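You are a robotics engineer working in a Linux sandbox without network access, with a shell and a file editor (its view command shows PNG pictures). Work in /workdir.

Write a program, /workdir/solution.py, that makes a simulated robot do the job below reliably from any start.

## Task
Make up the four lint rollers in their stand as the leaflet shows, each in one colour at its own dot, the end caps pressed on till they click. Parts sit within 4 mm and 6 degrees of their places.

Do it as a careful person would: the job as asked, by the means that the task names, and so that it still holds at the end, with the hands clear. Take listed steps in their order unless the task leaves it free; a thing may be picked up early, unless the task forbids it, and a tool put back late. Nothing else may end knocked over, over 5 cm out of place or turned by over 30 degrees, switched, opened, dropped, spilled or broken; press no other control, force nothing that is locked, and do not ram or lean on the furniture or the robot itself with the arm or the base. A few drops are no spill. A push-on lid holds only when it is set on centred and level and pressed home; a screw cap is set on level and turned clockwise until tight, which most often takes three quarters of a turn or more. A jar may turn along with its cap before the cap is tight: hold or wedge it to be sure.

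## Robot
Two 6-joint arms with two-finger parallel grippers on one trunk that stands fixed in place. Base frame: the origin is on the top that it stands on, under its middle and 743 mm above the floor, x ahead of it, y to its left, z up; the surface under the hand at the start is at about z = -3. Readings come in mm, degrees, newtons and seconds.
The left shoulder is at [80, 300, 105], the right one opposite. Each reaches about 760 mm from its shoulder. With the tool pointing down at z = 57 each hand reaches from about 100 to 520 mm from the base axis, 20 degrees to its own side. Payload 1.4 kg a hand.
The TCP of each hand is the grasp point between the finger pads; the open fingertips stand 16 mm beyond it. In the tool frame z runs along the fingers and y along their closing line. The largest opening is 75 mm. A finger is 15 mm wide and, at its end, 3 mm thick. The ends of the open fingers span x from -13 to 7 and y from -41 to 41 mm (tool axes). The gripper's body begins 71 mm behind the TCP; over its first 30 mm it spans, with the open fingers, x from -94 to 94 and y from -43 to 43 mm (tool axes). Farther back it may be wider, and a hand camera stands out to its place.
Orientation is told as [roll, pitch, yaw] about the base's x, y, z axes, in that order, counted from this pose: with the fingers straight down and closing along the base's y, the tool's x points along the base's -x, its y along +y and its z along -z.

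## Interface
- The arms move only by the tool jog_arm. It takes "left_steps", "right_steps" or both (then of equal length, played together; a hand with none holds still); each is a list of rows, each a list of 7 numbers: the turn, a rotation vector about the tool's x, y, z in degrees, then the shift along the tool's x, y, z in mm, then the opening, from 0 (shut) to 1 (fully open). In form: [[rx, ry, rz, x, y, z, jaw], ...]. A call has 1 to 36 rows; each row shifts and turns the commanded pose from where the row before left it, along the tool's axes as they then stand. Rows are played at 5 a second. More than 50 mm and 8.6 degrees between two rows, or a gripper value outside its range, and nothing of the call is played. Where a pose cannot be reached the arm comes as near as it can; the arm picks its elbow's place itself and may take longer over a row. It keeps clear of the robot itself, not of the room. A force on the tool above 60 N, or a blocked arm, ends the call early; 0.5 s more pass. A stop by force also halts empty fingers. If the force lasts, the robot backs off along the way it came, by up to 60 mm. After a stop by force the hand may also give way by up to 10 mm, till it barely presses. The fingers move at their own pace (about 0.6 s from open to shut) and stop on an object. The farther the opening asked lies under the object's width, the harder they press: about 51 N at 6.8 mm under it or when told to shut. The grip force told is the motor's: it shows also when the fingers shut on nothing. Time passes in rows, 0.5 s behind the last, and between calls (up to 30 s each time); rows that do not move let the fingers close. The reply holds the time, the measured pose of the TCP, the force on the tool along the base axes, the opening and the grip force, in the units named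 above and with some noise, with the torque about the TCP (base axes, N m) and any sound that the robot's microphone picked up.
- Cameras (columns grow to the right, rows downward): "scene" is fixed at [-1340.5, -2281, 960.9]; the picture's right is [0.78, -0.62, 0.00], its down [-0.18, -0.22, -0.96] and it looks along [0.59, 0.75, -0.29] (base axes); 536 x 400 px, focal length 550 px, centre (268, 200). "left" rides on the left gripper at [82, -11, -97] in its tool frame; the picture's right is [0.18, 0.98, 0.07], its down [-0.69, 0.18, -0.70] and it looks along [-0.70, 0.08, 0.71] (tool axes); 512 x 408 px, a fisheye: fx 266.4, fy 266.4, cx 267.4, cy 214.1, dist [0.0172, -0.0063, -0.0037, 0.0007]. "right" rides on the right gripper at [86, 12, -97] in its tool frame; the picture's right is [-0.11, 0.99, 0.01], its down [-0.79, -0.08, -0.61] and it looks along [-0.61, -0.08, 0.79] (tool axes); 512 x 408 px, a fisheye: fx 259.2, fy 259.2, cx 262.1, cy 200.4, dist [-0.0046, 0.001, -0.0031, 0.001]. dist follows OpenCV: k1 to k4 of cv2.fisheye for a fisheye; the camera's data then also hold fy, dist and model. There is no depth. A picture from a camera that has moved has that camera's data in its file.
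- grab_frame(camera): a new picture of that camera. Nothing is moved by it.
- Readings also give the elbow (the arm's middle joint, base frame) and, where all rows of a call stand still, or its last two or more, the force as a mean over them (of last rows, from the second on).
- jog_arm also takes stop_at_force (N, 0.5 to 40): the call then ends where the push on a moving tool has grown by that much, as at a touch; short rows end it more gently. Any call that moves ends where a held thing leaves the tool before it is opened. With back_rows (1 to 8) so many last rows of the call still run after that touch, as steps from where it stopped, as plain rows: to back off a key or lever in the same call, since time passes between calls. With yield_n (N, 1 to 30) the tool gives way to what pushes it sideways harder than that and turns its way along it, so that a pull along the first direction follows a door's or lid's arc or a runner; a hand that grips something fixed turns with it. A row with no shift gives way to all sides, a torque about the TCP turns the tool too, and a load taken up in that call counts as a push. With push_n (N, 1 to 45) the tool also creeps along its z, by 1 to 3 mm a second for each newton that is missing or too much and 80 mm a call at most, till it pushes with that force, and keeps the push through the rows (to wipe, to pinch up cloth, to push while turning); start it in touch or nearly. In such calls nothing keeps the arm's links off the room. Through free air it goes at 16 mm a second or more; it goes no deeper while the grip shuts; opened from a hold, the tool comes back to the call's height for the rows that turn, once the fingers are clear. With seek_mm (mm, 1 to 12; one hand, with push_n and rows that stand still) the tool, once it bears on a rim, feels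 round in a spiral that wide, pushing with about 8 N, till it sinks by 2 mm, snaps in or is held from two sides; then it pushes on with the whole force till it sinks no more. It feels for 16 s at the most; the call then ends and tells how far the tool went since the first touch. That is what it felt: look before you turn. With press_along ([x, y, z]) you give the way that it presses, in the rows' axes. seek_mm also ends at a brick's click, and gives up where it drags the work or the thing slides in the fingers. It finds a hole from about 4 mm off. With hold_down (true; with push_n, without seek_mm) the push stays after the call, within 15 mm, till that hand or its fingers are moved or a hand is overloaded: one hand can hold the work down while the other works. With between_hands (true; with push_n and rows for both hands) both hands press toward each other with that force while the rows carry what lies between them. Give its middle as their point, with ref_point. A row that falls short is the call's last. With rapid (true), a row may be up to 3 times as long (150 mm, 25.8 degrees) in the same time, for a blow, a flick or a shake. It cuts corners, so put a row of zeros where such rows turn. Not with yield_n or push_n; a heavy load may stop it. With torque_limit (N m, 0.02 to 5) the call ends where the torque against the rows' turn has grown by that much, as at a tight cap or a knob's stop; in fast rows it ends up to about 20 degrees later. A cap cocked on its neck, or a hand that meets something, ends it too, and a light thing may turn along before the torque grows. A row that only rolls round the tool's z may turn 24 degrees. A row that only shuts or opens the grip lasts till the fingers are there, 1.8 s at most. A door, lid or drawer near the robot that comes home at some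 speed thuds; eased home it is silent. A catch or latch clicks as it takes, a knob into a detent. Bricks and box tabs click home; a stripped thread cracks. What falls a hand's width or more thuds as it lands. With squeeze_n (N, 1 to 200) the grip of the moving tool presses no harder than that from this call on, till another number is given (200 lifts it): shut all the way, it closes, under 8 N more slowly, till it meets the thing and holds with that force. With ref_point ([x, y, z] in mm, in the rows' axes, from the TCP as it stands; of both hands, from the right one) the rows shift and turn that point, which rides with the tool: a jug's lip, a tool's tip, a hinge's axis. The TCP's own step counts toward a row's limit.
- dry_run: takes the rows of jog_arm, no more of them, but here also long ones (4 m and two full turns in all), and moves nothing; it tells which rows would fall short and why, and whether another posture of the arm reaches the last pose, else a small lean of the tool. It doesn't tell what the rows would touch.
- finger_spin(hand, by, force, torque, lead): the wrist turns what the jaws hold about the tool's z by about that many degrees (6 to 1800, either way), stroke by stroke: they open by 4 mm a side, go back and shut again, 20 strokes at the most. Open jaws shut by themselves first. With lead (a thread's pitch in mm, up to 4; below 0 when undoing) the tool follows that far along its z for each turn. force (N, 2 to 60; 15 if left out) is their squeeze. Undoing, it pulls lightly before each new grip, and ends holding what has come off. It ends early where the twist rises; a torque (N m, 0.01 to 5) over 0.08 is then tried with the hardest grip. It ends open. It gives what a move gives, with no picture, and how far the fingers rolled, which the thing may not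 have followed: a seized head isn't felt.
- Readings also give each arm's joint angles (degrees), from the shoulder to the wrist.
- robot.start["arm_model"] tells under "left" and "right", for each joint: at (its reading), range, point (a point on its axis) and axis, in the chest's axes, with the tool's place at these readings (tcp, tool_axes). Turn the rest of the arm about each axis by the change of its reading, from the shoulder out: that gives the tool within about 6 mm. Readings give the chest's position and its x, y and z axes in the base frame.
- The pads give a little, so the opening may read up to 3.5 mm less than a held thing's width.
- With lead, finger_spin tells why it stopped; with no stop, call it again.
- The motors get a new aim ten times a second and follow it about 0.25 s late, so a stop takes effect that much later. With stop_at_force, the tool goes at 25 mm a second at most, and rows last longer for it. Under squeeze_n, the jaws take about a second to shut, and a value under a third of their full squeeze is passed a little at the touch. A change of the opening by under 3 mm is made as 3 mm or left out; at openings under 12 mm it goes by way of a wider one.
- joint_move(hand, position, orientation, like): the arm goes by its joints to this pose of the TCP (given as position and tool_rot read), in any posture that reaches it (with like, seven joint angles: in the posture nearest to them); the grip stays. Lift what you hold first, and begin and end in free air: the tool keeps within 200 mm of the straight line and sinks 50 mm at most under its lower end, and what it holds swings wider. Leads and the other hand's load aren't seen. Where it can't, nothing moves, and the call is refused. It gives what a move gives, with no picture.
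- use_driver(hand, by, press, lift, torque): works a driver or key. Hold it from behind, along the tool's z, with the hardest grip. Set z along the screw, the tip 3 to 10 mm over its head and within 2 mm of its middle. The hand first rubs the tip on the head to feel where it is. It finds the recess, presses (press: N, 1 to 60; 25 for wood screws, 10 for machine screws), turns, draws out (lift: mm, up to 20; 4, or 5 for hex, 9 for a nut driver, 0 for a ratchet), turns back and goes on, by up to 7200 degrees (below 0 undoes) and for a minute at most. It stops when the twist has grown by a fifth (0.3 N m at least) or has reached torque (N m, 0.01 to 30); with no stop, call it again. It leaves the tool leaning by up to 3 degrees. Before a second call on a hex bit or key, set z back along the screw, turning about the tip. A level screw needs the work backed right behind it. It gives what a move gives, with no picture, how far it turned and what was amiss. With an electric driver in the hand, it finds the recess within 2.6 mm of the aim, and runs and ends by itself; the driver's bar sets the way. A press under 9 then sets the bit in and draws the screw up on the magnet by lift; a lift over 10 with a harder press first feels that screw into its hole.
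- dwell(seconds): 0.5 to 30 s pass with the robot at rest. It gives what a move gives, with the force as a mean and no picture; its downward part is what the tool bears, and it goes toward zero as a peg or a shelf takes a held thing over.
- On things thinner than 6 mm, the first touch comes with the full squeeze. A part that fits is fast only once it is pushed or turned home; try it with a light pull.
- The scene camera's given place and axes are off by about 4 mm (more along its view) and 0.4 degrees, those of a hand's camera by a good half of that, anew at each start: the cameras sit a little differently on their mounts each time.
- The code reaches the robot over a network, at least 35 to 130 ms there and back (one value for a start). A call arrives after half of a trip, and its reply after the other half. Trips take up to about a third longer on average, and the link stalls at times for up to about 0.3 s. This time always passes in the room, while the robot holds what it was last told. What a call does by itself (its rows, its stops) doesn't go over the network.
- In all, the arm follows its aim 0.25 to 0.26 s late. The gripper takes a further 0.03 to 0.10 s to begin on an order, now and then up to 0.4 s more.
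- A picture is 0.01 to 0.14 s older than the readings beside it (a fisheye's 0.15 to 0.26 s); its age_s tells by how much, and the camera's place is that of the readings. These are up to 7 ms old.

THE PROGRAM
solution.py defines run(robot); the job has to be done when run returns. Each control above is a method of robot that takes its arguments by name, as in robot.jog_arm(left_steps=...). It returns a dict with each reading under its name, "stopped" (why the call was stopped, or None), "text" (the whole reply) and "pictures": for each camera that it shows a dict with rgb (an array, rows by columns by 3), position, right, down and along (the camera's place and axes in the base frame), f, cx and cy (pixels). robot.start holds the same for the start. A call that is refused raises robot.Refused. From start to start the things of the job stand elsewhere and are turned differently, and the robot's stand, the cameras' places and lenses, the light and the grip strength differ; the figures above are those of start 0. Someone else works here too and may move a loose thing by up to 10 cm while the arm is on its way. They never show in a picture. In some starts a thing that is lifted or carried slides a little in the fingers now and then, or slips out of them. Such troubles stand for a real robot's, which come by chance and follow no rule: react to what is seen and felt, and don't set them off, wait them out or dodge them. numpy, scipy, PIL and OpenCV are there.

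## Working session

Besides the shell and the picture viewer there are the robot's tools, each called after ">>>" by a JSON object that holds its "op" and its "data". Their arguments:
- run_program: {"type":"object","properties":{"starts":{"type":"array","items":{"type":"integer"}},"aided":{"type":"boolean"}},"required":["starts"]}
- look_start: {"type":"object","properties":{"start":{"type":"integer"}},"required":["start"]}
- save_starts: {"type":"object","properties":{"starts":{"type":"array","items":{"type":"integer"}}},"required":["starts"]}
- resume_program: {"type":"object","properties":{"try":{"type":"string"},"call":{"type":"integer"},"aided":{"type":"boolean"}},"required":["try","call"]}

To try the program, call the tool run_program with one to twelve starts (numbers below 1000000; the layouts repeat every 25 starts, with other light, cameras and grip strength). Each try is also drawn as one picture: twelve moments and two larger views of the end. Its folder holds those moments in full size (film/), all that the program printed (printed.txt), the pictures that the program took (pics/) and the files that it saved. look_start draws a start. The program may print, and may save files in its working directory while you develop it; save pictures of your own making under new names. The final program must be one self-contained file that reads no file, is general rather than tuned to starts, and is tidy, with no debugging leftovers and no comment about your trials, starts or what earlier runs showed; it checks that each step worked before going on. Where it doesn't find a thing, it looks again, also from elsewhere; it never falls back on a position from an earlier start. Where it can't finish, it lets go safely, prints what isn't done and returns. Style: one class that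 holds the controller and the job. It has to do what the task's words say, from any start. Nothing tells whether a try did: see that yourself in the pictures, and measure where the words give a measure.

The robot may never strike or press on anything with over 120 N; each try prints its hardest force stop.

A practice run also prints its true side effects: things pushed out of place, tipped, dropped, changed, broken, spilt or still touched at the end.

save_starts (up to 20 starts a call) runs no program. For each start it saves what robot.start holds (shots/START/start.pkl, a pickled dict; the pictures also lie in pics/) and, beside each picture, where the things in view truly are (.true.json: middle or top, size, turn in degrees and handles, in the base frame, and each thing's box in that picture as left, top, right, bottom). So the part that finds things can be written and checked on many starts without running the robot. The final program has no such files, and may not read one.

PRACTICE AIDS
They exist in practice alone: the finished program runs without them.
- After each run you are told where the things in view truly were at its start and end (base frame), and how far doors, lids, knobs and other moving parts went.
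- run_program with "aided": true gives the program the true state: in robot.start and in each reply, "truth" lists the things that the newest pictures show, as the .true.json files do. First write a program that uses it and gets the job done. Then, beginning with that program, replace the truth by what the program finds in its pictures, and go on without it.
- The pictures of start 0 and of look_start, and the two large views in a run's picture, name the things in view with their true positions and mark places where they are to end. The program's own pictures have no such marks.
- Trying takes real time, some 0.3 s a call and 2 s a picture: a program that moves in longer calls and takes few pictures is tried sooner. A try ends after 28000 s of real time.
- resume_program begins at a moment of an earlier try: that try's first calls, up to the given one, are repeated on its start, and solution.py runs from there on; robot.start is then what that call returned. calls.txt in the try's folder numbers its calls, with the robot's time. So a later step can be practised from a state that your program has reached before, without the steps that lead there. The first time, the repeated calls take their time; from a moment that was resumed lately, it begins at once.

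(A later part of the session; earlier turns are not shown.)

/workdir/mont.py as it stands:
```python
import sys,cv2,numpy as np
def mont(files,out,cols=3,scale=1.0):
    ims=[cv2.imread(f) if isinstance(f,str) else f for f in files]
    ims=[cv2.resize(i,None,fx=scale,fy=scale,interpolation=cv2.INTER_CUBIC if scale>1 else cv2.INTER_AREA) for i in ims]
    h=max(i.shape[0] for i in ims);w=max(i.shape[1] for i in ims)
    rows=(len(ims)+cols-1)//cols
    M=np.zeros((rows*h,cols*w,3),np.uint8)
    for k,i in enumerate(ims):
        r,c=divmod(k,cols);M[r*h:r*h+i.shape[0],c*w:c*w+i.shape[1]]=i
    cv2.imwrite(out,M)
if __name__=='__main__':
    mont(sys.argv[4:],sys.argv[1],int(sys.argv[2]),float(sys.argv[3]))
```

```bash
    def add_thing(self, kind, colour):
        thing = Record(kind=kind, colour=colour, slot=len(self.covariance), rest=None, parent=None, p=np.zeros(3),
                       R=np.eye(3), missed=0)
        self.covariance = np.pad(self.covariance, (0, 6))
        self.things.append(thing)
        return thing

    def located(self):
        return [thing for thing in self.things if thing.rest]

    # ------------------------------------------------------------------------------------------ seeing

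    def visible(self, view, thing, points):
        """Which points of a thing neither the robot nor another thing hides in a picture."""
        clear = sample(view.lit, pixels_of(view, points), cv2.INTER_NEAREST) > 0
        for arm in self.arms.values():
            p, R = self.pose(arm)
            for corners in gripper_pieces(arm.opening):
                clear &= ~hidden_by_piece(corners, (view.p - p) @ R, (points - p) @ R, 0 if thing is arm.held else 2)
            balls = HAND_BALLS[:0] if arm is view.arm else gripper_balls(0, arm.mount[0])[:-2 * len(FINGER_BALLS)]
            centres, radii = arm_balls(arm.hand, arm.q[None], balls)
            clear &= ~hidden_by_balls(centres[0], radii, view.p, points)
        for other in self.located():
            if other is not thing:
                p, R = self.pose(other)
                eye, local = (view.p - p) @ R / self.scale, (points - p) @ R / self.scale
                for profile, place, _ in solids_of(other):
                    half = profile.max(0) * [1, 0.5]
                    near = clear & hidden_by_balls((place + Z * half[1])[None], length(half) + 9, eye, local)
                    if near.any():
                        clear[near] = ~hidden_by_solid(profile, eye - place, local[near] - place)
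        return clear

    def expected_edges(self, view, thing, change):
        """The visible outline of a thing whose pose and scale are changed a little, and how it moves with them."""
        p, R = self.pose(thing)
        p, R, scale = p + change[:3], rotation(change[3:6]) @ R, self.scale + change[6]
        eye, rows = (view.p - p) @ R / scale, []
        for profile, place, tint in solids_of(thing):
            spacing = max(1.6, length(eye - place - Z * profile[:, 1].mean()) * 3 / view.lens["f"])
            points, tangents, outward, creases = outline(profile, eye - place, spacing, tint == "grey")
            across = unit(np.cross(tangents, points + place - eye))
            across *= np.sign(np.sum(across * outward, 1))[:, None]
            open_view = ~hidden_by_solid(profile, eye - place, points + 0.15 * across)
            rows.append(np.column_stack([(points + place) @ R.T * scale + p, tangents @ R.T, across @ R.T, creases,
                                         np.full(len(points), TINTS.index(tint))])[open_view])
        rows = np.vstack(rows)
        whole = len(rows)
        rows = rows[self.visible(view, thing, rows[:, :3])]
        points = rows[:, :3]
        pixels = pixels_of(view, points)
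        rates = np.stack([(pixels_of(view, points + 0.01 * axis) - pixels) / 0.01 for axis in (X, Y, Z)], -1)
        normals = unit(np.einsum("nij,nj->ni", rates, rows[:, 3:6]))[:, ::-1] * [1, -1]
        normals *= np.sign(np.einsum("ni,nij,nj->n", normals, rates, rows[:, 6:9]))[:, None]
        pull = np.einsum("ni,nij->nj", normals, rates)
        jacobian = np.column_stack([pull, np.cross(points - p, pull) * DEGREE, np.sum(pull * (points - p), 1) / scale])
        return Record(points=points, pixels=pixels, normals=normals, jacobian=jacobian, creases=rows[:, 9] > 0,
                      tints=rows[:, 10], share=len(rows) / max(whole, 1))

    def fit_outline(self, view, thing, slack):
        """Lay a thing's outline onto a picture. Gives how much of it is found and what that measures; else None."""
        H = self.seen_sensitivity(view, thing)
        give = H[:, thing.slot:thing.slot + 6] * GIVE[thing.rest] * slack
        values, vectors = np.linalg.eigh(H @ self.covariance @ H.T + give @ give.T)
        root = 1.5 * vectors * np.sqrt(np.maximum(values, 0))
        change = np.zeros(7)
        for attempt in range(4):
            edge = self.expected_edges(view, thing, root @ change)
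            if len(edge.pixels) < 14:
                return None
            jacobian = edge.jacobian @ root
            reach = 3 if attempt else int(np.clip(2 * np.percentile(length(jacobian), 90), 3, 30))
            offsets, merit = edge_candidates(view, edge, reach)
            offsets += (jacobian @ change)[:, None]
            starts = change + np.vstack([np.zeros(7), self.random.normal(0, 0.7, (2 * reach - 6, 7))])
            before = change
            change, offsets, weights = match_edges(jacobian, offsets, merit, starts,
                                                   np.geomspace(max(reach / 3.5, 1.3), 0.6, 7))
            if np.abs(jacobian @ (change - before)).max() < 1.5:
                break
        found = weights > 0.17
        precision = weights * found / 0.3 ** 2 * min(1, 50 / max(found.sum(), 1))
        A = np.column_stack([edge.jacobian, ~edge.creases, edge.normals, offsets])
        normal = A.T * precision @ A + np.diag([0] * 7 + [0.2 ** -2, 0.15 ** -2, 0.15 ** -2, 0])
        normal -= normal[:, 7:10] @ np.linalg.solve(normal[7:10, 7:10], normal[7:10])
        values, vectors = np.linalg.eigh(normal[:7, :7])
        values, vectors = values[values > 1e-4], vectors[:, values > 1e-4]
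        rows = (vectors * np.sqrt(values)).T
        floor = rows * [0.1, 0.1, 0.1, 0.05, 0.05, 0.05, 0.002]
        return Record(support=found.mean(), count=found.sum(), share=edge.share, edge=edge, found=found,
                      measurement=(rows @ H, vectors.T @ normal[:7, 10] / np.sqrt(values),
                                   np.eye(len(rows)) + floor @ floor.T))

    def track(self, view, thing, slacks=(0.3, 3.0)):
        """Refine the belief by a thing's outline. True if it is seen, False if it is missing, None if out of view."""
        self.place_view(view)
        p, R = self.pose(thing)
        ends = np.array([p + R @ (place + Z * height) * self.scale for profile, place, _ in solids_of(thing)
                         for height in np.linspace(0, profile[:, 1].max(), 4)])
        if not sample(view.lit, pixels_of(view, ends)).any() or length(ends - view.p).min() > 520:
            return None
        for slack in slacks:
            fit = self.fit_outline(view, thing, slack)
            if fit is None or fit.share < 0.25:
                return None
            sure = fit.support > 0.62 and fit.share > 0.45 and fit.count > 22
            if fit.support > 0.45 and fit.count > 11 and self.surprise(*fit.measurement) < 30:
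                break
            if sure and slack > 1:
                self.loosen(thing, slack)
                break
        else:
            if fit.share < 0.6 or len(fit.found) < 30:
                return None
            thing.missed += 1
            return False
        H, miss, noise = fit.measurement
        self.correct(H, miss, noise * max(1, self.surprise(H, miss, noise) / 12) ** 2)
        thing.missed = 0
        return True

    def picture(self, arm):
        view = develop(self.robot.grab_frame(camera=arm.hand)["pictures"][arm.hand], self.camera_mount(arm),
                       arm.opening)
        view.arm, view.reading = arm, self.reading
        self.place_view(view)
        return view

    def study(self, view):
        """Track all things in a picture, those that are best known first, and note what was seen of each."""
        things = sorted(self.located(), key=lambda thing: np.trace(self.covariance[thing.slot:, thing.slot:][:3, :3]))
        view.seen = {thing.slot: self.track(view, thing) for thing in things}
        self.place_view(view)
        return view

    def look(self, arm):
        return self.study(self.picture(arm))

    def revisit(self, views):
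        """Yield earlier pictures, each with the arms believed to stand as they then did."""
        now = self.reading
        for view in views:
            self.take_reading(view.reading)
            self.place_view(view)
            yield view
        self.take_reading(now)

    # ------------------------------------------------------------------------------------------ finding the parts

    def rough_calibration(self, views):
        """Find the arms' joint offsets and the bench's height from the coloured discs that several pictures show."""
        blobs = [blob for view in views for blob in round_blobs(view)]
        arms = list(self.arms.values())
        for tolerance in (40, 15):
            groups = [group for group in gather_blobs(blobs, self.bench, tolerance).values() if len(group.blobs) > 1]
            if len(groups) < 3:
                return
            heights = np.array([group.place[2] - self.bench for group in groups])
            sights = {arm.hand: [] for arm in arms}
            for view in self.revisit(views):
                q = view.arm.q + self.joint_errors(view.arm, view.arm.q) - view.arm.errors[OFFSET]
                sights[view.arm.hand] += [[i, *q, *view.arm.mount[1] @ pixel_rays(view.lens, blob.centre)]
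                                          for i, group in enumerate(groups) for blob in group.blobs
                                          if blob.view is view]

            def misses(x):
                places = np.column_stack([x[19:].reshape(-1, 2), heights + x[18]])
                out = [[(x[18] + 3) / 6]]
                for arm, errors in zip(arms, x[:18].reshape(2, 9)):
                    rows = np.array(sights[arm.hand]).reshape(-1, 10)
                    chain = arm_chain(arm.hand, rows[:, 1:7] + errors[:6])
                    lines = np.einsum("ni,nij->nj", places[rows[:, 0].astype(int)] - chain.p, chain.R)
                    out += [(unit(lines - arm.mount[0] - errors[6:]) - rows[:, 7:]).ravel() / 0.006,
                            errors / np.r_[ARM_SPREAD[OFFSET], ARM_SPREAD[MOUNT][:3]]]
                return np.concatenate(out)

            start = np.r_[np.zeros(18), self.bench, np.ravel([group.place[:2] for group in groups])]
            x = least_squares(misses, start, loss="soft_l1", f_scale=1.5, x_scale="jac", max_nfev=60).x
            self.bench = x[18]
            for arm, errors in zip(arms, x[:18].reshape(2, 9)):
                arm.errors[OFFSET], arm.errors[MOUNT][:3] = errors[:6], errors[6:]
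                if len(sights[arm.hand]) > 10:
                    self.forget(arm.slot, np.minimum(ARM_SPREAD[OFFSET], 0.5))
            list(self.revisit(views))
        self.forget(BENCH, [2.0])

    def find_stand(self, views, groups):
        """Place the stand by its row of four dots; the sockets are on the side where its plate is wider."""
        if any(("dot", colour) not in groups for colour in COLOURS):
            return
        dots = np.array([groups["dot", colour].place for colour in COLOURS])
        middle = dots.mean(0)
        along = unit(np.linalg.svd(dots - middle)[2][0] * [1, 1, 0])
        shares, _ = tint_shares(views, middle[2])
        plate = [sample(shares["bench"], (dots + side * 40 * np.cross(Z, along) - BENCH_GRID[0, 0])[:, 1::-1] / CELL)
                 for side in (1, -1)]
        along *= 1 if plate[0].sum() > plate[1].sum() else -1
        order = np.argsort(dots @ along)
        steps = np.diff(dots[order], axis=0)
        scale = np.mean(steps @ along) / SOCKET_PITCH
        if abs(scale - 1) > 0.2 or length(steps - steps.mean(0)).max() > 8:
            return
        if self.stand.order is None:
            self.scale = scale
            self.forget(SCALE, [0.01])
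        self.stand.order = [COLOURS[i] for i in order]
        R = np.column_stack([along, np.cross(Z, along), Z])
        foot = middle * [1, 1, 0] + Z * self.bench - R[:, 1] * DOT_ROW * self.scale
        self.put(self.stand, "standing", None, foot, R, [3, 3, 9, 0.02, 0.02, 1])

    def confirm(self, thing, rest, p, R, views):
        """Try a place for a missing thing, and keep it only if its outline shows there in the pictures."""
        spread = [3, 3, 9, 0.02, 0.02, 0] if rest == "standing" else [4, 4, 2, 1.5, 1.5, 2]
        self.put(thing, rest, None, p, R, spread)
        nearest = sorted(views, key=lambda view: length(view.p - p))[:8]
        fits = [self.fit_outline(view, thing, 0) for view in self.revisit(nearest)]
        supports = [fit.support for fit in fits if fit and fit.share > 0.5]
        if not supports or np.median(supports) < 0.55:
            thing.rest = None
        return bool(thing.rest)

    def find_missing(self, views):
        """Search pictures for all things whose place isn't known."""
        missing = [thing for thing in self.things if not thing.rest]
        groups = gather_blobs([blob for view in self.revisit(views) for blob in round_blobs(view)], self.bench, 12)
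        if not self.stand.rest:
            self.find_stand(views, groups)
        for thing in missing:
            if (thing.kind, thing.colour) in groups:
                foot = groups[thing.kind, thing.colour].place * [1, 1, 0] + Z * self.bench
                self.confirm(thing, "standing", foot, np.eye(3), views)
        for height in (25, 12):
            handles = [thing for thing in missing if thing.kind == "handle" and not thing.rest]
            shares = tint_shares(views, self.bench + height * self.scale)[0] if handles else None
            for thing in handles:
                line = lying_handle(shares[thing.colour], self.scale)
                if line:
                    foot = line[0] + Z * (self.bench + height * self.scale)
                    self.confirm(thing, "lying", foot, align(Z, line[1]), views)
        if any(thing.colour == "grey" for thing in missing):
            for kind, foot in upright_tubes(views, self.bench, self.scale):
                spare = [thing for thing in missing if thing.kind == kind and not thing.rest]
                if spare and all(length(self.pose(thing)[0][:2] - foot[:2]) > 30 for thing in self.located()):
                    self.confirm(spare[0], "standing", foot, np.eye(3), views)
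        found = [thing for thing in missing if thing.rest]
        for view in self.revisit(views):
            for thing in found:
                self.track(view, thing, slacks=(0,))
        for thing in found:
            thing.missed = 0

    def list_parts(self):
        self.stand = self.add_thing("stand", None)
        self.stand.order = None
        for kind in ("ring", "cap", "handle", "core", "refill"):
            for colour in COLOURS:
                self.add_thing(kind, "grey" if kind in ("core", "refill") else colour)

E
cat > dev.py <<'E'
import glob,pickle,time,sys,numpy as np,cv2,types
np.set_printoptions(precision=2,suppress=True,linewidth=200)
def source(): return ''.join(open(f).read() for f in sorted(glob.glob('/workdir/src/[a-y]_*.py')))
def load():
    open('/workdir/tmp/lib.py','w').write(source());sys.path.insert(0,'/workdir/tmp');import lib;return lib
def overlay(S,job,view,k=2,gam=0.7):
    im=cv2.resize((255*(np.clip(view.image[...,::-1],0,255)/255)**gam).astype(np.uint8),None,fx=k,fy=k,interpolation=cv2.INTER_CUBIC)
    for t in job.located():
        e=job.expected_edges(view,t,np.zeros(7))
        col={True:(0,255,255),False:(255,0,255),None:(255,255,255)}[getattr(view,'seen',{}).get(t.slot,True)]
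        for u in e.pixels:
            x,y=np.round((u+0.5)*k-0.5).astype(int);im[y:y+1+(k>2),x:x+1+(k>2)]=col
    return im[::-1,::-1]
def compare(S,job,truth):
    out=[]
    for t in truth:
        n=t['name'].split();kind={'stand':'stand','handle':'handle','ring':'ring','core':'core','refill':'refill','cap':'cap'}[n[-1]]
        c=[x for x in job.located() if x.kind==kind and (n[0] not in S.COLOURS or x.colour==n[0])]
        if not c: out.append((t['name'],np.full(3,999.)));continue
        d=[job.pose(x)[0]+job.pose(x)[1][:,2]*job.scale*S.HEIGHT['socket' if kind=='stand' else kind]/2-t['centre'] for x in c]
        out.append((t['name'],min(d,key=np.linalg.norm)))
    return out
E
cat > t1.py <<'E'
from dev import *
from mont import mont
S=load()
def setup(d,step=3):
    L=pickle.load(open(d+'/log.pkl','rb'))
    rb=types.SimpleNamespace(start=L['start']);job=S.RollerJob(rb);job.list_parts();views=[]
    for v in L['log'][::step]:
        job.take_reading(v['r']);rb.grab_frame=lambda camera:{'pictures':{camera:v['pic']}};views.append(job.picture(job.arms[v['h']]))
    return L,job,views
if __name__=='__main__':
    t=time.time();L,job,views=setup(sys.argv[1]);print('dev',time.time()-t)
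    job.rough_calibration(views);print('rough',time.time()-t,job.bench)
    for a in job.arms.values(): print(a.errors[:6],a.errors[24:])
    job.find_missing(views);print('find',time.time()-t,job.bench,job.scale,[(x.kind,x.colour) for x in job.things if not x.rest])
    for a in job.arms.values(): print(a.errors[:6],a.errors[24:])
    for n,d in compare(S,job,L['start']['truth']): print(n,d)
    list(job.revisit(views))
    for b in S.leaflet_boxes(views,job.bench,[x.p for x in job.located() if x.colour=='grey']): print(b[0]-b[1]@(b[2]*[1,1,1]),b[0]-b[1]@(b[2]*[1,-1,1]))
    print(time.time()-t)
    mont([overlay(S,job,job.study(v),2)[250:] for v in job.revisit(views[2::6])],'tmp/a.png',2,1);print(time.time()-t)
E
OMP_NUM_THREADS=1 python3 t1.py runs/005_start1
```

```text
dev 0.49315309524536133
rough 1.0925686359405518 -0.5285618144102386
[-0.29 -0.68  0.13 -1.37  1.64  2.5 ] [-3.99  2.29  3.06  0.    0.    0.  ]
[-0.47 -0.67  0.16  0.43  1.39 -3.04] [ 0.25 -0.16 -0.98  0.    0.    0.  ]
find 15.0005362033844 -2.8430598722742917 1.0404878549968426 [('ring', 'orange'), ('core', 'grey'), ('refill', 'grey'), ('refill', 'grey')]
[-0.33 -0.14 -0.51 -1.01  1.34  2.4 ] [-4.11  2.15  2.91  0.01 -0.02 -0.06]
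[-0.2  -0.11 -0.41  0.51  1.65 -2.5 ] [ 0.77 -0.09  0.78 -0.13 -0.27  0.12]
roller stand [ 1.22 -4.51 -1.22]
orange roller handle [-6.08 -6.23  0.06]
orange guard ring [999. 999. 999.]
roller core [ 4.59 -7.82 -1.99]
sticky refill [ 3.4  -4.94 -1.21]
blue roller handle [-4.75 -6.15 -0.33]
blue guard ring [ 0.35 -6.98 -1.83]
roller core [176.17 -31.51  -2.03]
sticky refill [129.78 -76.66  -1.23]
green roller handle [-6.27 -6.97 -0.41]
green guard ring [ 1.76 -6.12 -1.9 ]
roller core [ 4.17 -4.51 -2.03]
sticky refill [  15.78 -157.66   -1.23]
red roller handle [-5.01 -6.28 -0.18]
red guard ring [-1.3  -6.38 -1.56]
roller core [-0.39 -2.32 -1.85]
[ 409.44 -935.01   -2.84] [ 432.03 -647.89   -2.84]
[ 455.26 -352.81   -2.84] [490.09  89.82  -2.84]
[ 633.88 -651.74   -2.84] [735.56 640.26  -2.84]
[ 638.14 -776.46   -2.84] [749.55 639.16  -2.84]
[ 606.2  -506.     -2.84] [559.75  84.18  -2.84]
15.513191938400269
16.35301685333252
```

```bash
cd /workdir && ls -la . src runs && wc -l src/* dev.py t1.py base.py && cat src/a_geometry.py
```

```text
.:
total 88
drwxr-xr-x  8 agent agent 4096 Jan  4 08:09 .
drwxr-xr-x 22 root  root  4096 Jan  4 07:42 ..
-rw-r--r--  1 agent agent 3391 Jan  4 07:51 base.py
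-rw-r--r--  1 agent agent  780 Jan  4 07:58 cam0.py
-rw-r--r--  1 agent agent 1382 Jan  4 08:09 dev.py
-rw-r--r--  1 agent agent 2711 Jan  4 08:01 kfit.py
-rw-r--r--  1 agent agent 1819 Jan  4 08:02 kfit2.py
-rw-r--r--  1 agent agent 1071 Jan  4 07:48 kin0.py
-rw-r--r--  1 agent agent 1405 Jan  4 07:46 lay.py
-rw-r--r--  1 agent agent  615 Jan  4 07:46 mont.py
-rw-r--r--  1 agent agent 2644 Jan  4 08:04 ortho.py
drwxr-xr-x  2 agent agent 4096 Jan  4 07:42 pics
drwxr-xr-x 11 agent agent 4096 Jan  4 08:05 runs
-rw-r--r--  1 agent agent 4541 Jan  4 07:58 sfm.py
drwxr-xr-x 21 agent agent 4096 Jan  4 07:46 shots
-rw-r--r--  1 agent agent 4172 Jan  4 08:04 solution.py
drwxr-xr-x  2 agent agent 4096 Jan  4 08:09 src
drwxr-xr-x  3 agent agent 4096 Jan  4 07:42 start0
-rw-r--r--  1 agent agent 1220 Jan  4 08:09 t1.py
drwxr-xr-x  2 agent agent 4096 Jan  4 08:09 tmp

runs:
total 44
drwxr-xr-x 11 agent agent 4096 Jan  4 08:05 .
drwxr-xr-x  8 agent agent 4096 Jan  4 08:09 ..
drwxr-xr-x  4 agent agent 4096 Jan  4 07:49 002_start1
drwxr-xr-x  4 agent agent 4096 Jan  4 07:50 003_start6
drwxr-xr-x  4 agent agent 4096 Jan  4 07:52 004_start1
drwxr-xr-x  4 agent agent 4096 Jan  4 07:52 004_start18
drwxr-xr-x  4 agent agent 4096 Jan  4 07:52 004_start2
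drwxr-xr-x  4 agent agent 4096 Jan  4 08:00 005_start1
drwxr-xr-x  4 agent agent 4096 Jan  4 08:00 005_start2
drwxr-xr-x  4 agent agent 4096 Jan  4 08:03 006_start1
drwxr-xr-x  4 agent agent 4096 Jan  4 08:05 007_start1

src:
total 64
drwxr-xr-x 2 agent agent  4096 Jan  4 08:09 .
drwxr-xr-x 8 agent agent  4096 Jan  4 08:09 ..
-rw-r--r-- 1 agent agent 14183 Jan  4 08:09 a_geometry.py
-rw-r--r-- 1 agent agent 14454 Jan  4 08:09 b_vision.py
-rw-r--r-- 1 agent agent 21664 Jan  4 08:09 c_belief.py
  293 src/a_geometry.py
  270 src/b_vision.py
  395 src/c_belief.py
   22 dev.py
   20 t1.py
   79 base.py
 1079 total
"""Make up four lint rollers in their stand with a two-armed robot.

The order is the leaflet's: handles, guard rings, cores, refills, end caps.

The hand cameras first survey the bench. One Kalman filter then holds the poses of all parts together with the
errors of both arms, and every picture refines it by the outlines of the parts. Each part is looked at again before
it is taken, measured in the fingers, lined up over its seat with both cameras, lowered, and checked where it sits.

Lengths are in mm, angles in degrees and forces in newtons. A pose is a point p and a rotation matrix R.
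"""
from types import SimpleNamespace as Record

import cv2
import numpy as np
from scipy.optimize import least_squares
from scipy.spatial import ConvexHull
from scipy.spatial.transform import Rotation

# ---------------------------------------------------------------------------------------------------- geometry

X, Y, Z = np.eye(3)
DEGREE = np.pi / 180
TOOL_DOWN = np.diag([-1.0, 1.0, -1.0])


def length(v):
    return np.sqrt(np.sum(np.square(v), axis=-1))


def unit(v):
    return v / (length(v)[..., None] + 1e-12)


def turn(axis, degrees):
    """Rotation(s) about the x, y or z axis, which is given as 0, 1 or 2."""
    angle = np.radians(degrees)
    i, j = (axis + 1) % 3, (axis + 2) % 3
    R = np.zeros(np.shape(angle) + (3, 3))
    R[..., axis, axis] = 1
    R[..., i, i] = R[..., j, j] = np.cos(angle)
    R[..., j, i] = np.sin(angle)
    R[..., i, j] = -R[..., j, i]
    return R


def rotation(vector):
    return Rotation.from_rotvec(vector, degrees=True).as_matrix()


def rotation_vector(R):
    return Rotation.from_matrix(R).as_rotvec(degrees=True)


def angle_between(a, b):
    return np.degrees(np.arctan2(length(np.cross(a, b)), np.sum(a * b, axis=-1)))


def align(a, b):
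    """The smallest rotation that takes direction a to direction b."""
    return rotation(unit(np.cross(a, b)) * angle_between(a, b))


def twist_map(origin, R, point):
    """Takes a small shift and turn of a frame, in the axes R, to the shift and turn of a point that rides on it."""
    M = np.zeros((6, 6))
    M[:3, :3] = M[3:, 3:] = R
    M[:3, 3:] = np.cross(R.T, point - origin).T * DEGREE
    return M


def tool_axes(heading, tilt):
    """Tool rotation(s) with a level closing line and the fingers raised from straight down toward the heading."""
    return turn(2, heading) @ turn(1, -np.asarray(tilt, float)) @ TOOL_DOWN


# ---------------------------------------------------------------------------------------------------- the arms

SIDE = {"left": 1, "right": -1}
OTHER = {"left": "right", "right": "left"}
SHOULDER = {hand: np.array([60.0, 300.0 * side, 105.0]) for hand, side in SIDE.items()}
SHOULDER_OFFSET, UPPER_ARM, FOREARM, WRIST = 20.0, 264.0, np.array([245.0, 0.0, 60.0]), 74.0
WRIST_TO_TCP = np.array([44.0, 0.0, 166.3])
FLANGE = turn(1, 90)
JOINT_LOW = np.array([-135.0, -80.0, -66.0, -84.0, -78.0, -112.0])
JOINT_HIGH = np.array([135.0, 112.0, 80.0, 85.0, 78.0, 112.0])
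LINK_MASSES = (1.47, 0.98, 0.47, 0.4, 0.7)
FULL_OPENING = 75.0

# Corners of the convex pieces of a finger (y counts from its pad) and of the palm, in the tool frame.
FINGER = (np.array([[7, 0, 16], [7, 3, 16], [-6, 0, 16], [-6, 3, 16], [7, 0, -70], [7, 30, -70], [7, 30, -46],
                    [-55, 0, -35], [-55, 10, -35], [-55, 0, -70], [-55, 23, -70]], float),
          np.array([[-55, 0, -35], [-55, 10, -35], [-55, 0, -70], [-55, 23, -70], [-102, 0, -52], [-102, 22, -52],
                    [-102, 0, -70], [-102, 22, -70]], float))
PALM = np.array([[x, y, z] for x in (-104, 8) for y in (-42, 42) for z in (-135, -63)], float)

# Balls (x, y, z, radius) that cover the links, each in the frame of its link.
LINK_BALLS = [np.array(balls, float) for balls in (
    [[0, 0, -65, 46], [20, 0, 0, 46]],
    [[0, 0, z, 43] for z in (55, 105, 155, 205)],
    [[0, 0, 0, 48], [45, 0, 55, 42]] + [[x, 0, 60, 37] for x in (95, 145, 195)],
    [[0, 0, 0, 40], [64, 0, 50, 35], [64, 0, 80, 36]])]
HAND_BALLS = np.array([[-44, 0, z, 32] for z in (-180, -145, -112)]
                      + [[x, y, -80, 19] for x in (-88, -48, -9) for y in (-24, 0, 24)], float)
FINGER_BALLS = np.array([[3.5, 1.5, 12.5, 4], [-5, 1.5, 10, 4.5], [2, 3, 2, 5.5], [-13, 2.5, 0, 6], [0, 6, -12, 8],
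                         [-24, 4, -14, 9], [-3, 12, -30, 12], [-38, 8, -33, 13], [-6, 17, -52, 16],
                         [-45, 12, -55, 16], [-86, 11, -61, 15]], float)


def arm_chain(hand, q):
    """Joint points, joint axes, link frames and tool pose for one or many sets of joint angles."""
    q = np.asarray(q, float)
    base = turn(2, q[..., 0])
    upper = base @ turn(1, q[..., 1])
    fore = upper @ turn(1, q[..., 2])
    wrist = fore @ turn(1, q[..., 3])
    R = wrist @ turn(2, -q[..., 4]) @ turn(0, q[..., 5]) @ FLANGE
    shoulder = SHOULDER[hand] + SHOULDER_OFFSET * base[..., 0]
    elbow = shoulder + UPPER_ARM * upper[..., 2]
    knuckle = elbow + fore @ FOREARM
    centre = knuckle + WRIST * wrist[..., 0]
    points = [np.broadcast_to(SHOULDER[hand], elbow.shape), shoulder, elbow, knuckle, centre, centre]
    axes = [base[..., 2], base[..., 1], base[..., 1], base[..., 1], -wrist[..., 2], R[..., 2]]
    return Record(points=np.stack(points, -2), axes=np.stack(axes, -2), frames=(base, upper, fore, wrist),
                  p=centre + R @ WRIST_TO_TCP, R=R)


def joint_angles(hand, p, R):
    """Joint angles, with the elbow up, for one or many tool poses; NaN where a pose is out of reach."""
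    centre = p - R @ WRIST_TO_TCP - SHOULDER[hand]
    swing = np.degrees(np.arctan2(centre[..., 1], centre[..., 0]))
    M = turn(2, -swing) @ R @ FLANGE.T
    sideways = -np.degrees(np.arcsin(np.clip(M[..., 1, 0], -1, 1)))
    pitch = np.degrees(np.arctan2(-M[..., 2, 0], M[..., 0, 0]))
    M = turn(2, sideways) @ turn(1, -pitch) @ M
    roll = np.degrees(np.arctan2(M[..., 2, 1], M[..., 1, 1]))
    out = length(centre[..., :2]) - SHOULDER_OFFSET - WRIST * np.cos(pitch * DEGREE)
    up = centre[..., 2] + WRIST * np.sin(pitch * DEGREE)
    fore = length(FOREARM)
    cosine = (out ** 2 + up ** 2 - UPPER_ARM ** 2 - fore ** 2) / (2 * UPPER_ARM * fore)
    bend = np.where(np.abs(cosine) <= 1, np.arccos(np.clip(cosine, -1, 1)), np.nan)
    shoulder = np.degrees(np.arctan2(out, up) - np.arctan2(fore * np.sin(bend), UPPER_ARM + fore * np.cos(bend)))
    elbow = np.degrees(bend + np.arctan2(FOREARM[2], FOREARM[0])) - 90
    return np.stack([swing, shoulder, elbow, pitch - shoulder - elbow, sideways, roll], -1)


def joint_room(q):
    """How far the joints stay from their limits; below zero where a posture can't be taken."""
    return np.nan_to_num(np.minimum(q - JOINT_LOW, JOINT_HIGH - q), nan=-99).min(-1)


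def arm_jacobian(chain, point):
    """Shift and turn of a point on the hand for one degree of each joint."""
    return np.vstack([np.cross(chain.axes, point - chain.points).T * DEGREE, chain.axes.T])


def gravity_torques(chain):
    """The torque (N m) that the arm's own weight puts on each joint."""
    points = chain.points
    centres = [*(points[1:5] + points[2:6]) / 2, points[5] + chain.R @ [20, 0, 80]]
    torques = np.zeros(6)
    for link, (centre, mass) in enumerate(zip(centres, LINK_MASSES), 2):
        torques[:link] -= 9.81e-3 * mass * np.cross(chain.axes, centre - points)[:link, 2]
    return torques


def gripper_pieces(opening):
    """Corners of the gripper's convex pieces in the tool frame."""
    return [(piece + Y * opening / 2) * [1, side, 1] for piece in FINGER for side in (1, -1)] + [PALM]


def gripper_balls(opening, camera):
    """Balls that cover the gripper and its camera in the tool frame; those of the fingers come last."""
    body = camera + [6, 0, -12]
    stalk = [[*np.array([-15, 0, -124]) * (1 - k) + body * k, 9] for k in (0.25, 0.45, 0.65)]
    fingers = [(FINGER_BALLS + [0, opening / 2, 0, 0]) * [1, side, 1, 1] for side in (1, -1)]
    return np.vstack([HAND_BALLS, stalk, [[*body, 20]], *fingers])


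def arm_balls(hand, q, tool_balls):
    """Centres (postures x balls x 3) and radii of the balls that cover an arm, from the shoulder out."""
    chain = arm_chain(hand, q)
    frames = [(chain.points[:, i], chain.frames[i], balls) for i, balls in enumerate(LINK_BALLS)]
    frames.append((chain.p, chain.R, tool_balls))
    centres = [p[:, None] + balls[:, :3] @ R.transpose(0, 2, 1) for p, R, balls in frames]
    return np.concatenate(centres, 1), np.concatenate([balls[:, 3] for _, _, balls in frames])


def cylinder_distance(points, start, end, radius):
    half = length(end - start) / 2
    offset = points - (start + end) / 2
    along = offset @ unit(end - start)
    side = np.sqrt(np.maximum(np.einsum("...i,...i", offset, offset) - along ** 2, 0)) - radius
    ends = np.abs(along) - half
    return np.where((side > 0) & (ends > 0), np.hypot(side, ends), np.maximum(side, ends))


def box_distance(points, centre, R, half):
    excess = np.abs((points - centre) @ R) - half
    return length(np.maximum(excess, 0)) + np.minimum(excess.max(-1), 0)


# ---------------------------------------------------------------------------------------------------- the parts

COLOURS = ("red", "orange", "green", "blue")
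TINTS = ("grey", "bench", "wood") + COLOURS

# Sections (radius, height) of the parts, anticlockwise, for a kit of scale 1; the true scale is measured.
PROFILES = {kind: np.array(profile, float) for kind, profile in {
    "handle": [[0, 0], [9.5, 0], [11, 1.5], [11, 35], [12.9, 52], [13.5, 66], [12.9, 79], [11.3, 91], [4.9, 91],
               [4.9, 207.5], [3, 210], [0, 210]],
    "ring": [[5.7, 0], [24.7, 0], [24.7, 10], [5.7, 10]],
    "core": [[6.5, 0], [18.7, 0], [18.7, 100], [6.5, 100]],
    "refill": [[19.7, 0], [23.7, 0], [23.7, 101], [19.7, 101]],
    "cap": [[0, 0], [20, 0], [20, 14.5], [18.5, 16], [0, 16]],
    "socket": [[12.5, 7], [17.5, 7], [17.5, 41], [12.5, 41]],
    "dot": [[0, 7], [9.2, 7], [9.2, 7.2], [0, 7.2]]}.items()}
RADIUS = {kind: profile[:, 0].max() for kind, profile in PROFILES.items()}
HEIGHT = {kind: profile[:, 1].max() for kind, profile in PROFILES.items()}
GRIP_LENGTH, ROD_RADIUS = 91.0, 4.9
STAND_HALF = np.array([159.0, 45.5, 3.5])
SOCKET_PITCH, SOCKET_ROW, DOT_ROW = 79.0, -9.0, 28.0


def socket_place(index):
    return np.array([(index - 1.5) * SOCKET_PITCH, SOCKET_ROW, 0.0])


def solids_of(thing):
    """The solids of revolution of a thing, each as its profile, its place in the thing's frame and its tint."""
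    if thing.kind != "stand":
        return [(PROFILES[thing.kind], np.zeros(3), thing.colour)]
    dots = [(PROFILES["dot"], socket_place(i) + Y * (DOT_ROW - SOCKET_ROW), colour)
            for i, colour in enumerate(thing.order)]
    return dots + [(PROFILES["socket"], socket_place(i), "grey") for i in range(len(thing.order))]


def outline(profile, eye, spacing, with_creases):
    """Points, tangents and outward directions along the edges of a solid seen from eye, and which are creases."""
    edges = np.roll(profile, -1, 0) - profile
    normals = unit(edges[:, ::-1] * [1, -1])
    out, bearing = np.hypot(eye[0], eye[1]) + 1e-9, np.arctan2(eye[1], eye[0])
    level = normals[:, 1] * (eye[2] - profile[:, 1]) - normals[:, 0] * profile[:, 0]
    rows = []
    for i, (corner, edge, normal) in enumerate(zip(profile, edges, normals)):
        if corner[0] > 0 and normals[i - 1] @ edge < 0:
            angles = np.linspace(0, 2 * np.pi, max(12, int(2 * np.pi * corner[0] / spacing)), endpoint=False) + 0.1
            before, after = (normals[k, 0] * out * np.cos(angles) + level[k] > 0 for k in (i - 1, i))
            crease = before & after & with_creases
            rows += [[angles[k], *corner, 0, 0, 1, *(normals[i - 1] + normal), crease[k]]
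                     for k in np.flatnonzero((before != after) | crease)]
        if corner[0] > 0 and abs(level[i]) < abs(normal[0]) * out:
            angle, count = np.arccos(-level[i] / (normal[0] * out)), round(length(edge) / spacing)
            rows += [[side * angle, *(corner + edge * (k + 0.5) / count), *unit(edge), 0, *normal, False]
                     for side in (1, -1) for k in range(count)]
    rows = np.array(rows, float).reshape(-1, 9)
    frames = turn(2, np.degrees(rows[:, 0] + bearing))
    radial, around = frames[..., 0], frames[..., 1]
    return (radial * rows[:, 1:2] + Z * rows[:, 2:3], radial * rows[:, 3:4] + Z * rows[:, 4:5] + around * rows[:, 5:6],
            radial * rows[:, 6:7] + Z * rows[:, 7:8], rows[:, 8] > 0)


def hidden_by_solid(profile, eye, points):
    """Which points a solid hides from the eye; all are given in the solid's frame."""
    edges = np.roll(profile, -1, 0) - profile
    nr, nz = unit(edges[:, ::-1] * [1, -1]).T
    rays = points - eye
    offset = nr * profile[:, 0] + nz * (profile[:, 1] - eye[2])
    a = nr ** 2 * np.sum(rays[:, :2] ** 2, 1)[:, None] - (nz * rays[:, 2:]) ** 2
    b = nr ** 2 * (rays[:, :2] @ eye[:2])[:, None] + offset * nz * rays[:, 2:]
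    c = nr ** 2 * (eye[:2] @ eye[:2]) - offset ** 2
    root = np.sqrt(np.maximum(b * b - a * c, 0))
    t = np.stack([-b - root, -b + root]) / (a + 1e-12)
    hits = eye + t[..., None] * rays[:, None]
    dr, dz = np.hypot(hits[..., 0], hits[..., 1]) - profile[:, 0], hits[..., 2] - profile[:, 1]
    share = (dr * edges[:, 0] + dz * edges[:, 1]) / np.sum(edges ** 2, 1)
    on_face = (np.abs(nr * dr + nz * dz) < 0.02) & (share >= 0) & (share <= 1)
    return (on_face & (t > 0) & (t < 1 - 2 / length(rays)[:, None])).any((0, 2))


def hidden_by_piece(corners, eye, points, margin):
    """Which points a convex piece, grown by the margin, hides from the eye."""
    planes = ConvexHull(corners).equations
    rate = (points - eye) @ planes[:, :3].T
    t = -(planes[:, :3] @ eye + planes[:, 3] - margin) / (rate + 1e-12)
    enter, leave = np.where(rate < 0, t, 0).max(1), np.where(rate > 0, t, 1).min(1)
    return (enter < leave) & (enter < 1 - 5 / length(points - eye))


def hidden_by_balls(centres, radii, eye, points):
    along = np.clip(unit(points - eye) @ (centres - eye).T, 0, length(points - eye)[:, None] - 8)
    return (length(eye + along[..., None] * unit(points - eye)[:, None] - centres) < radii).any(1)
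```

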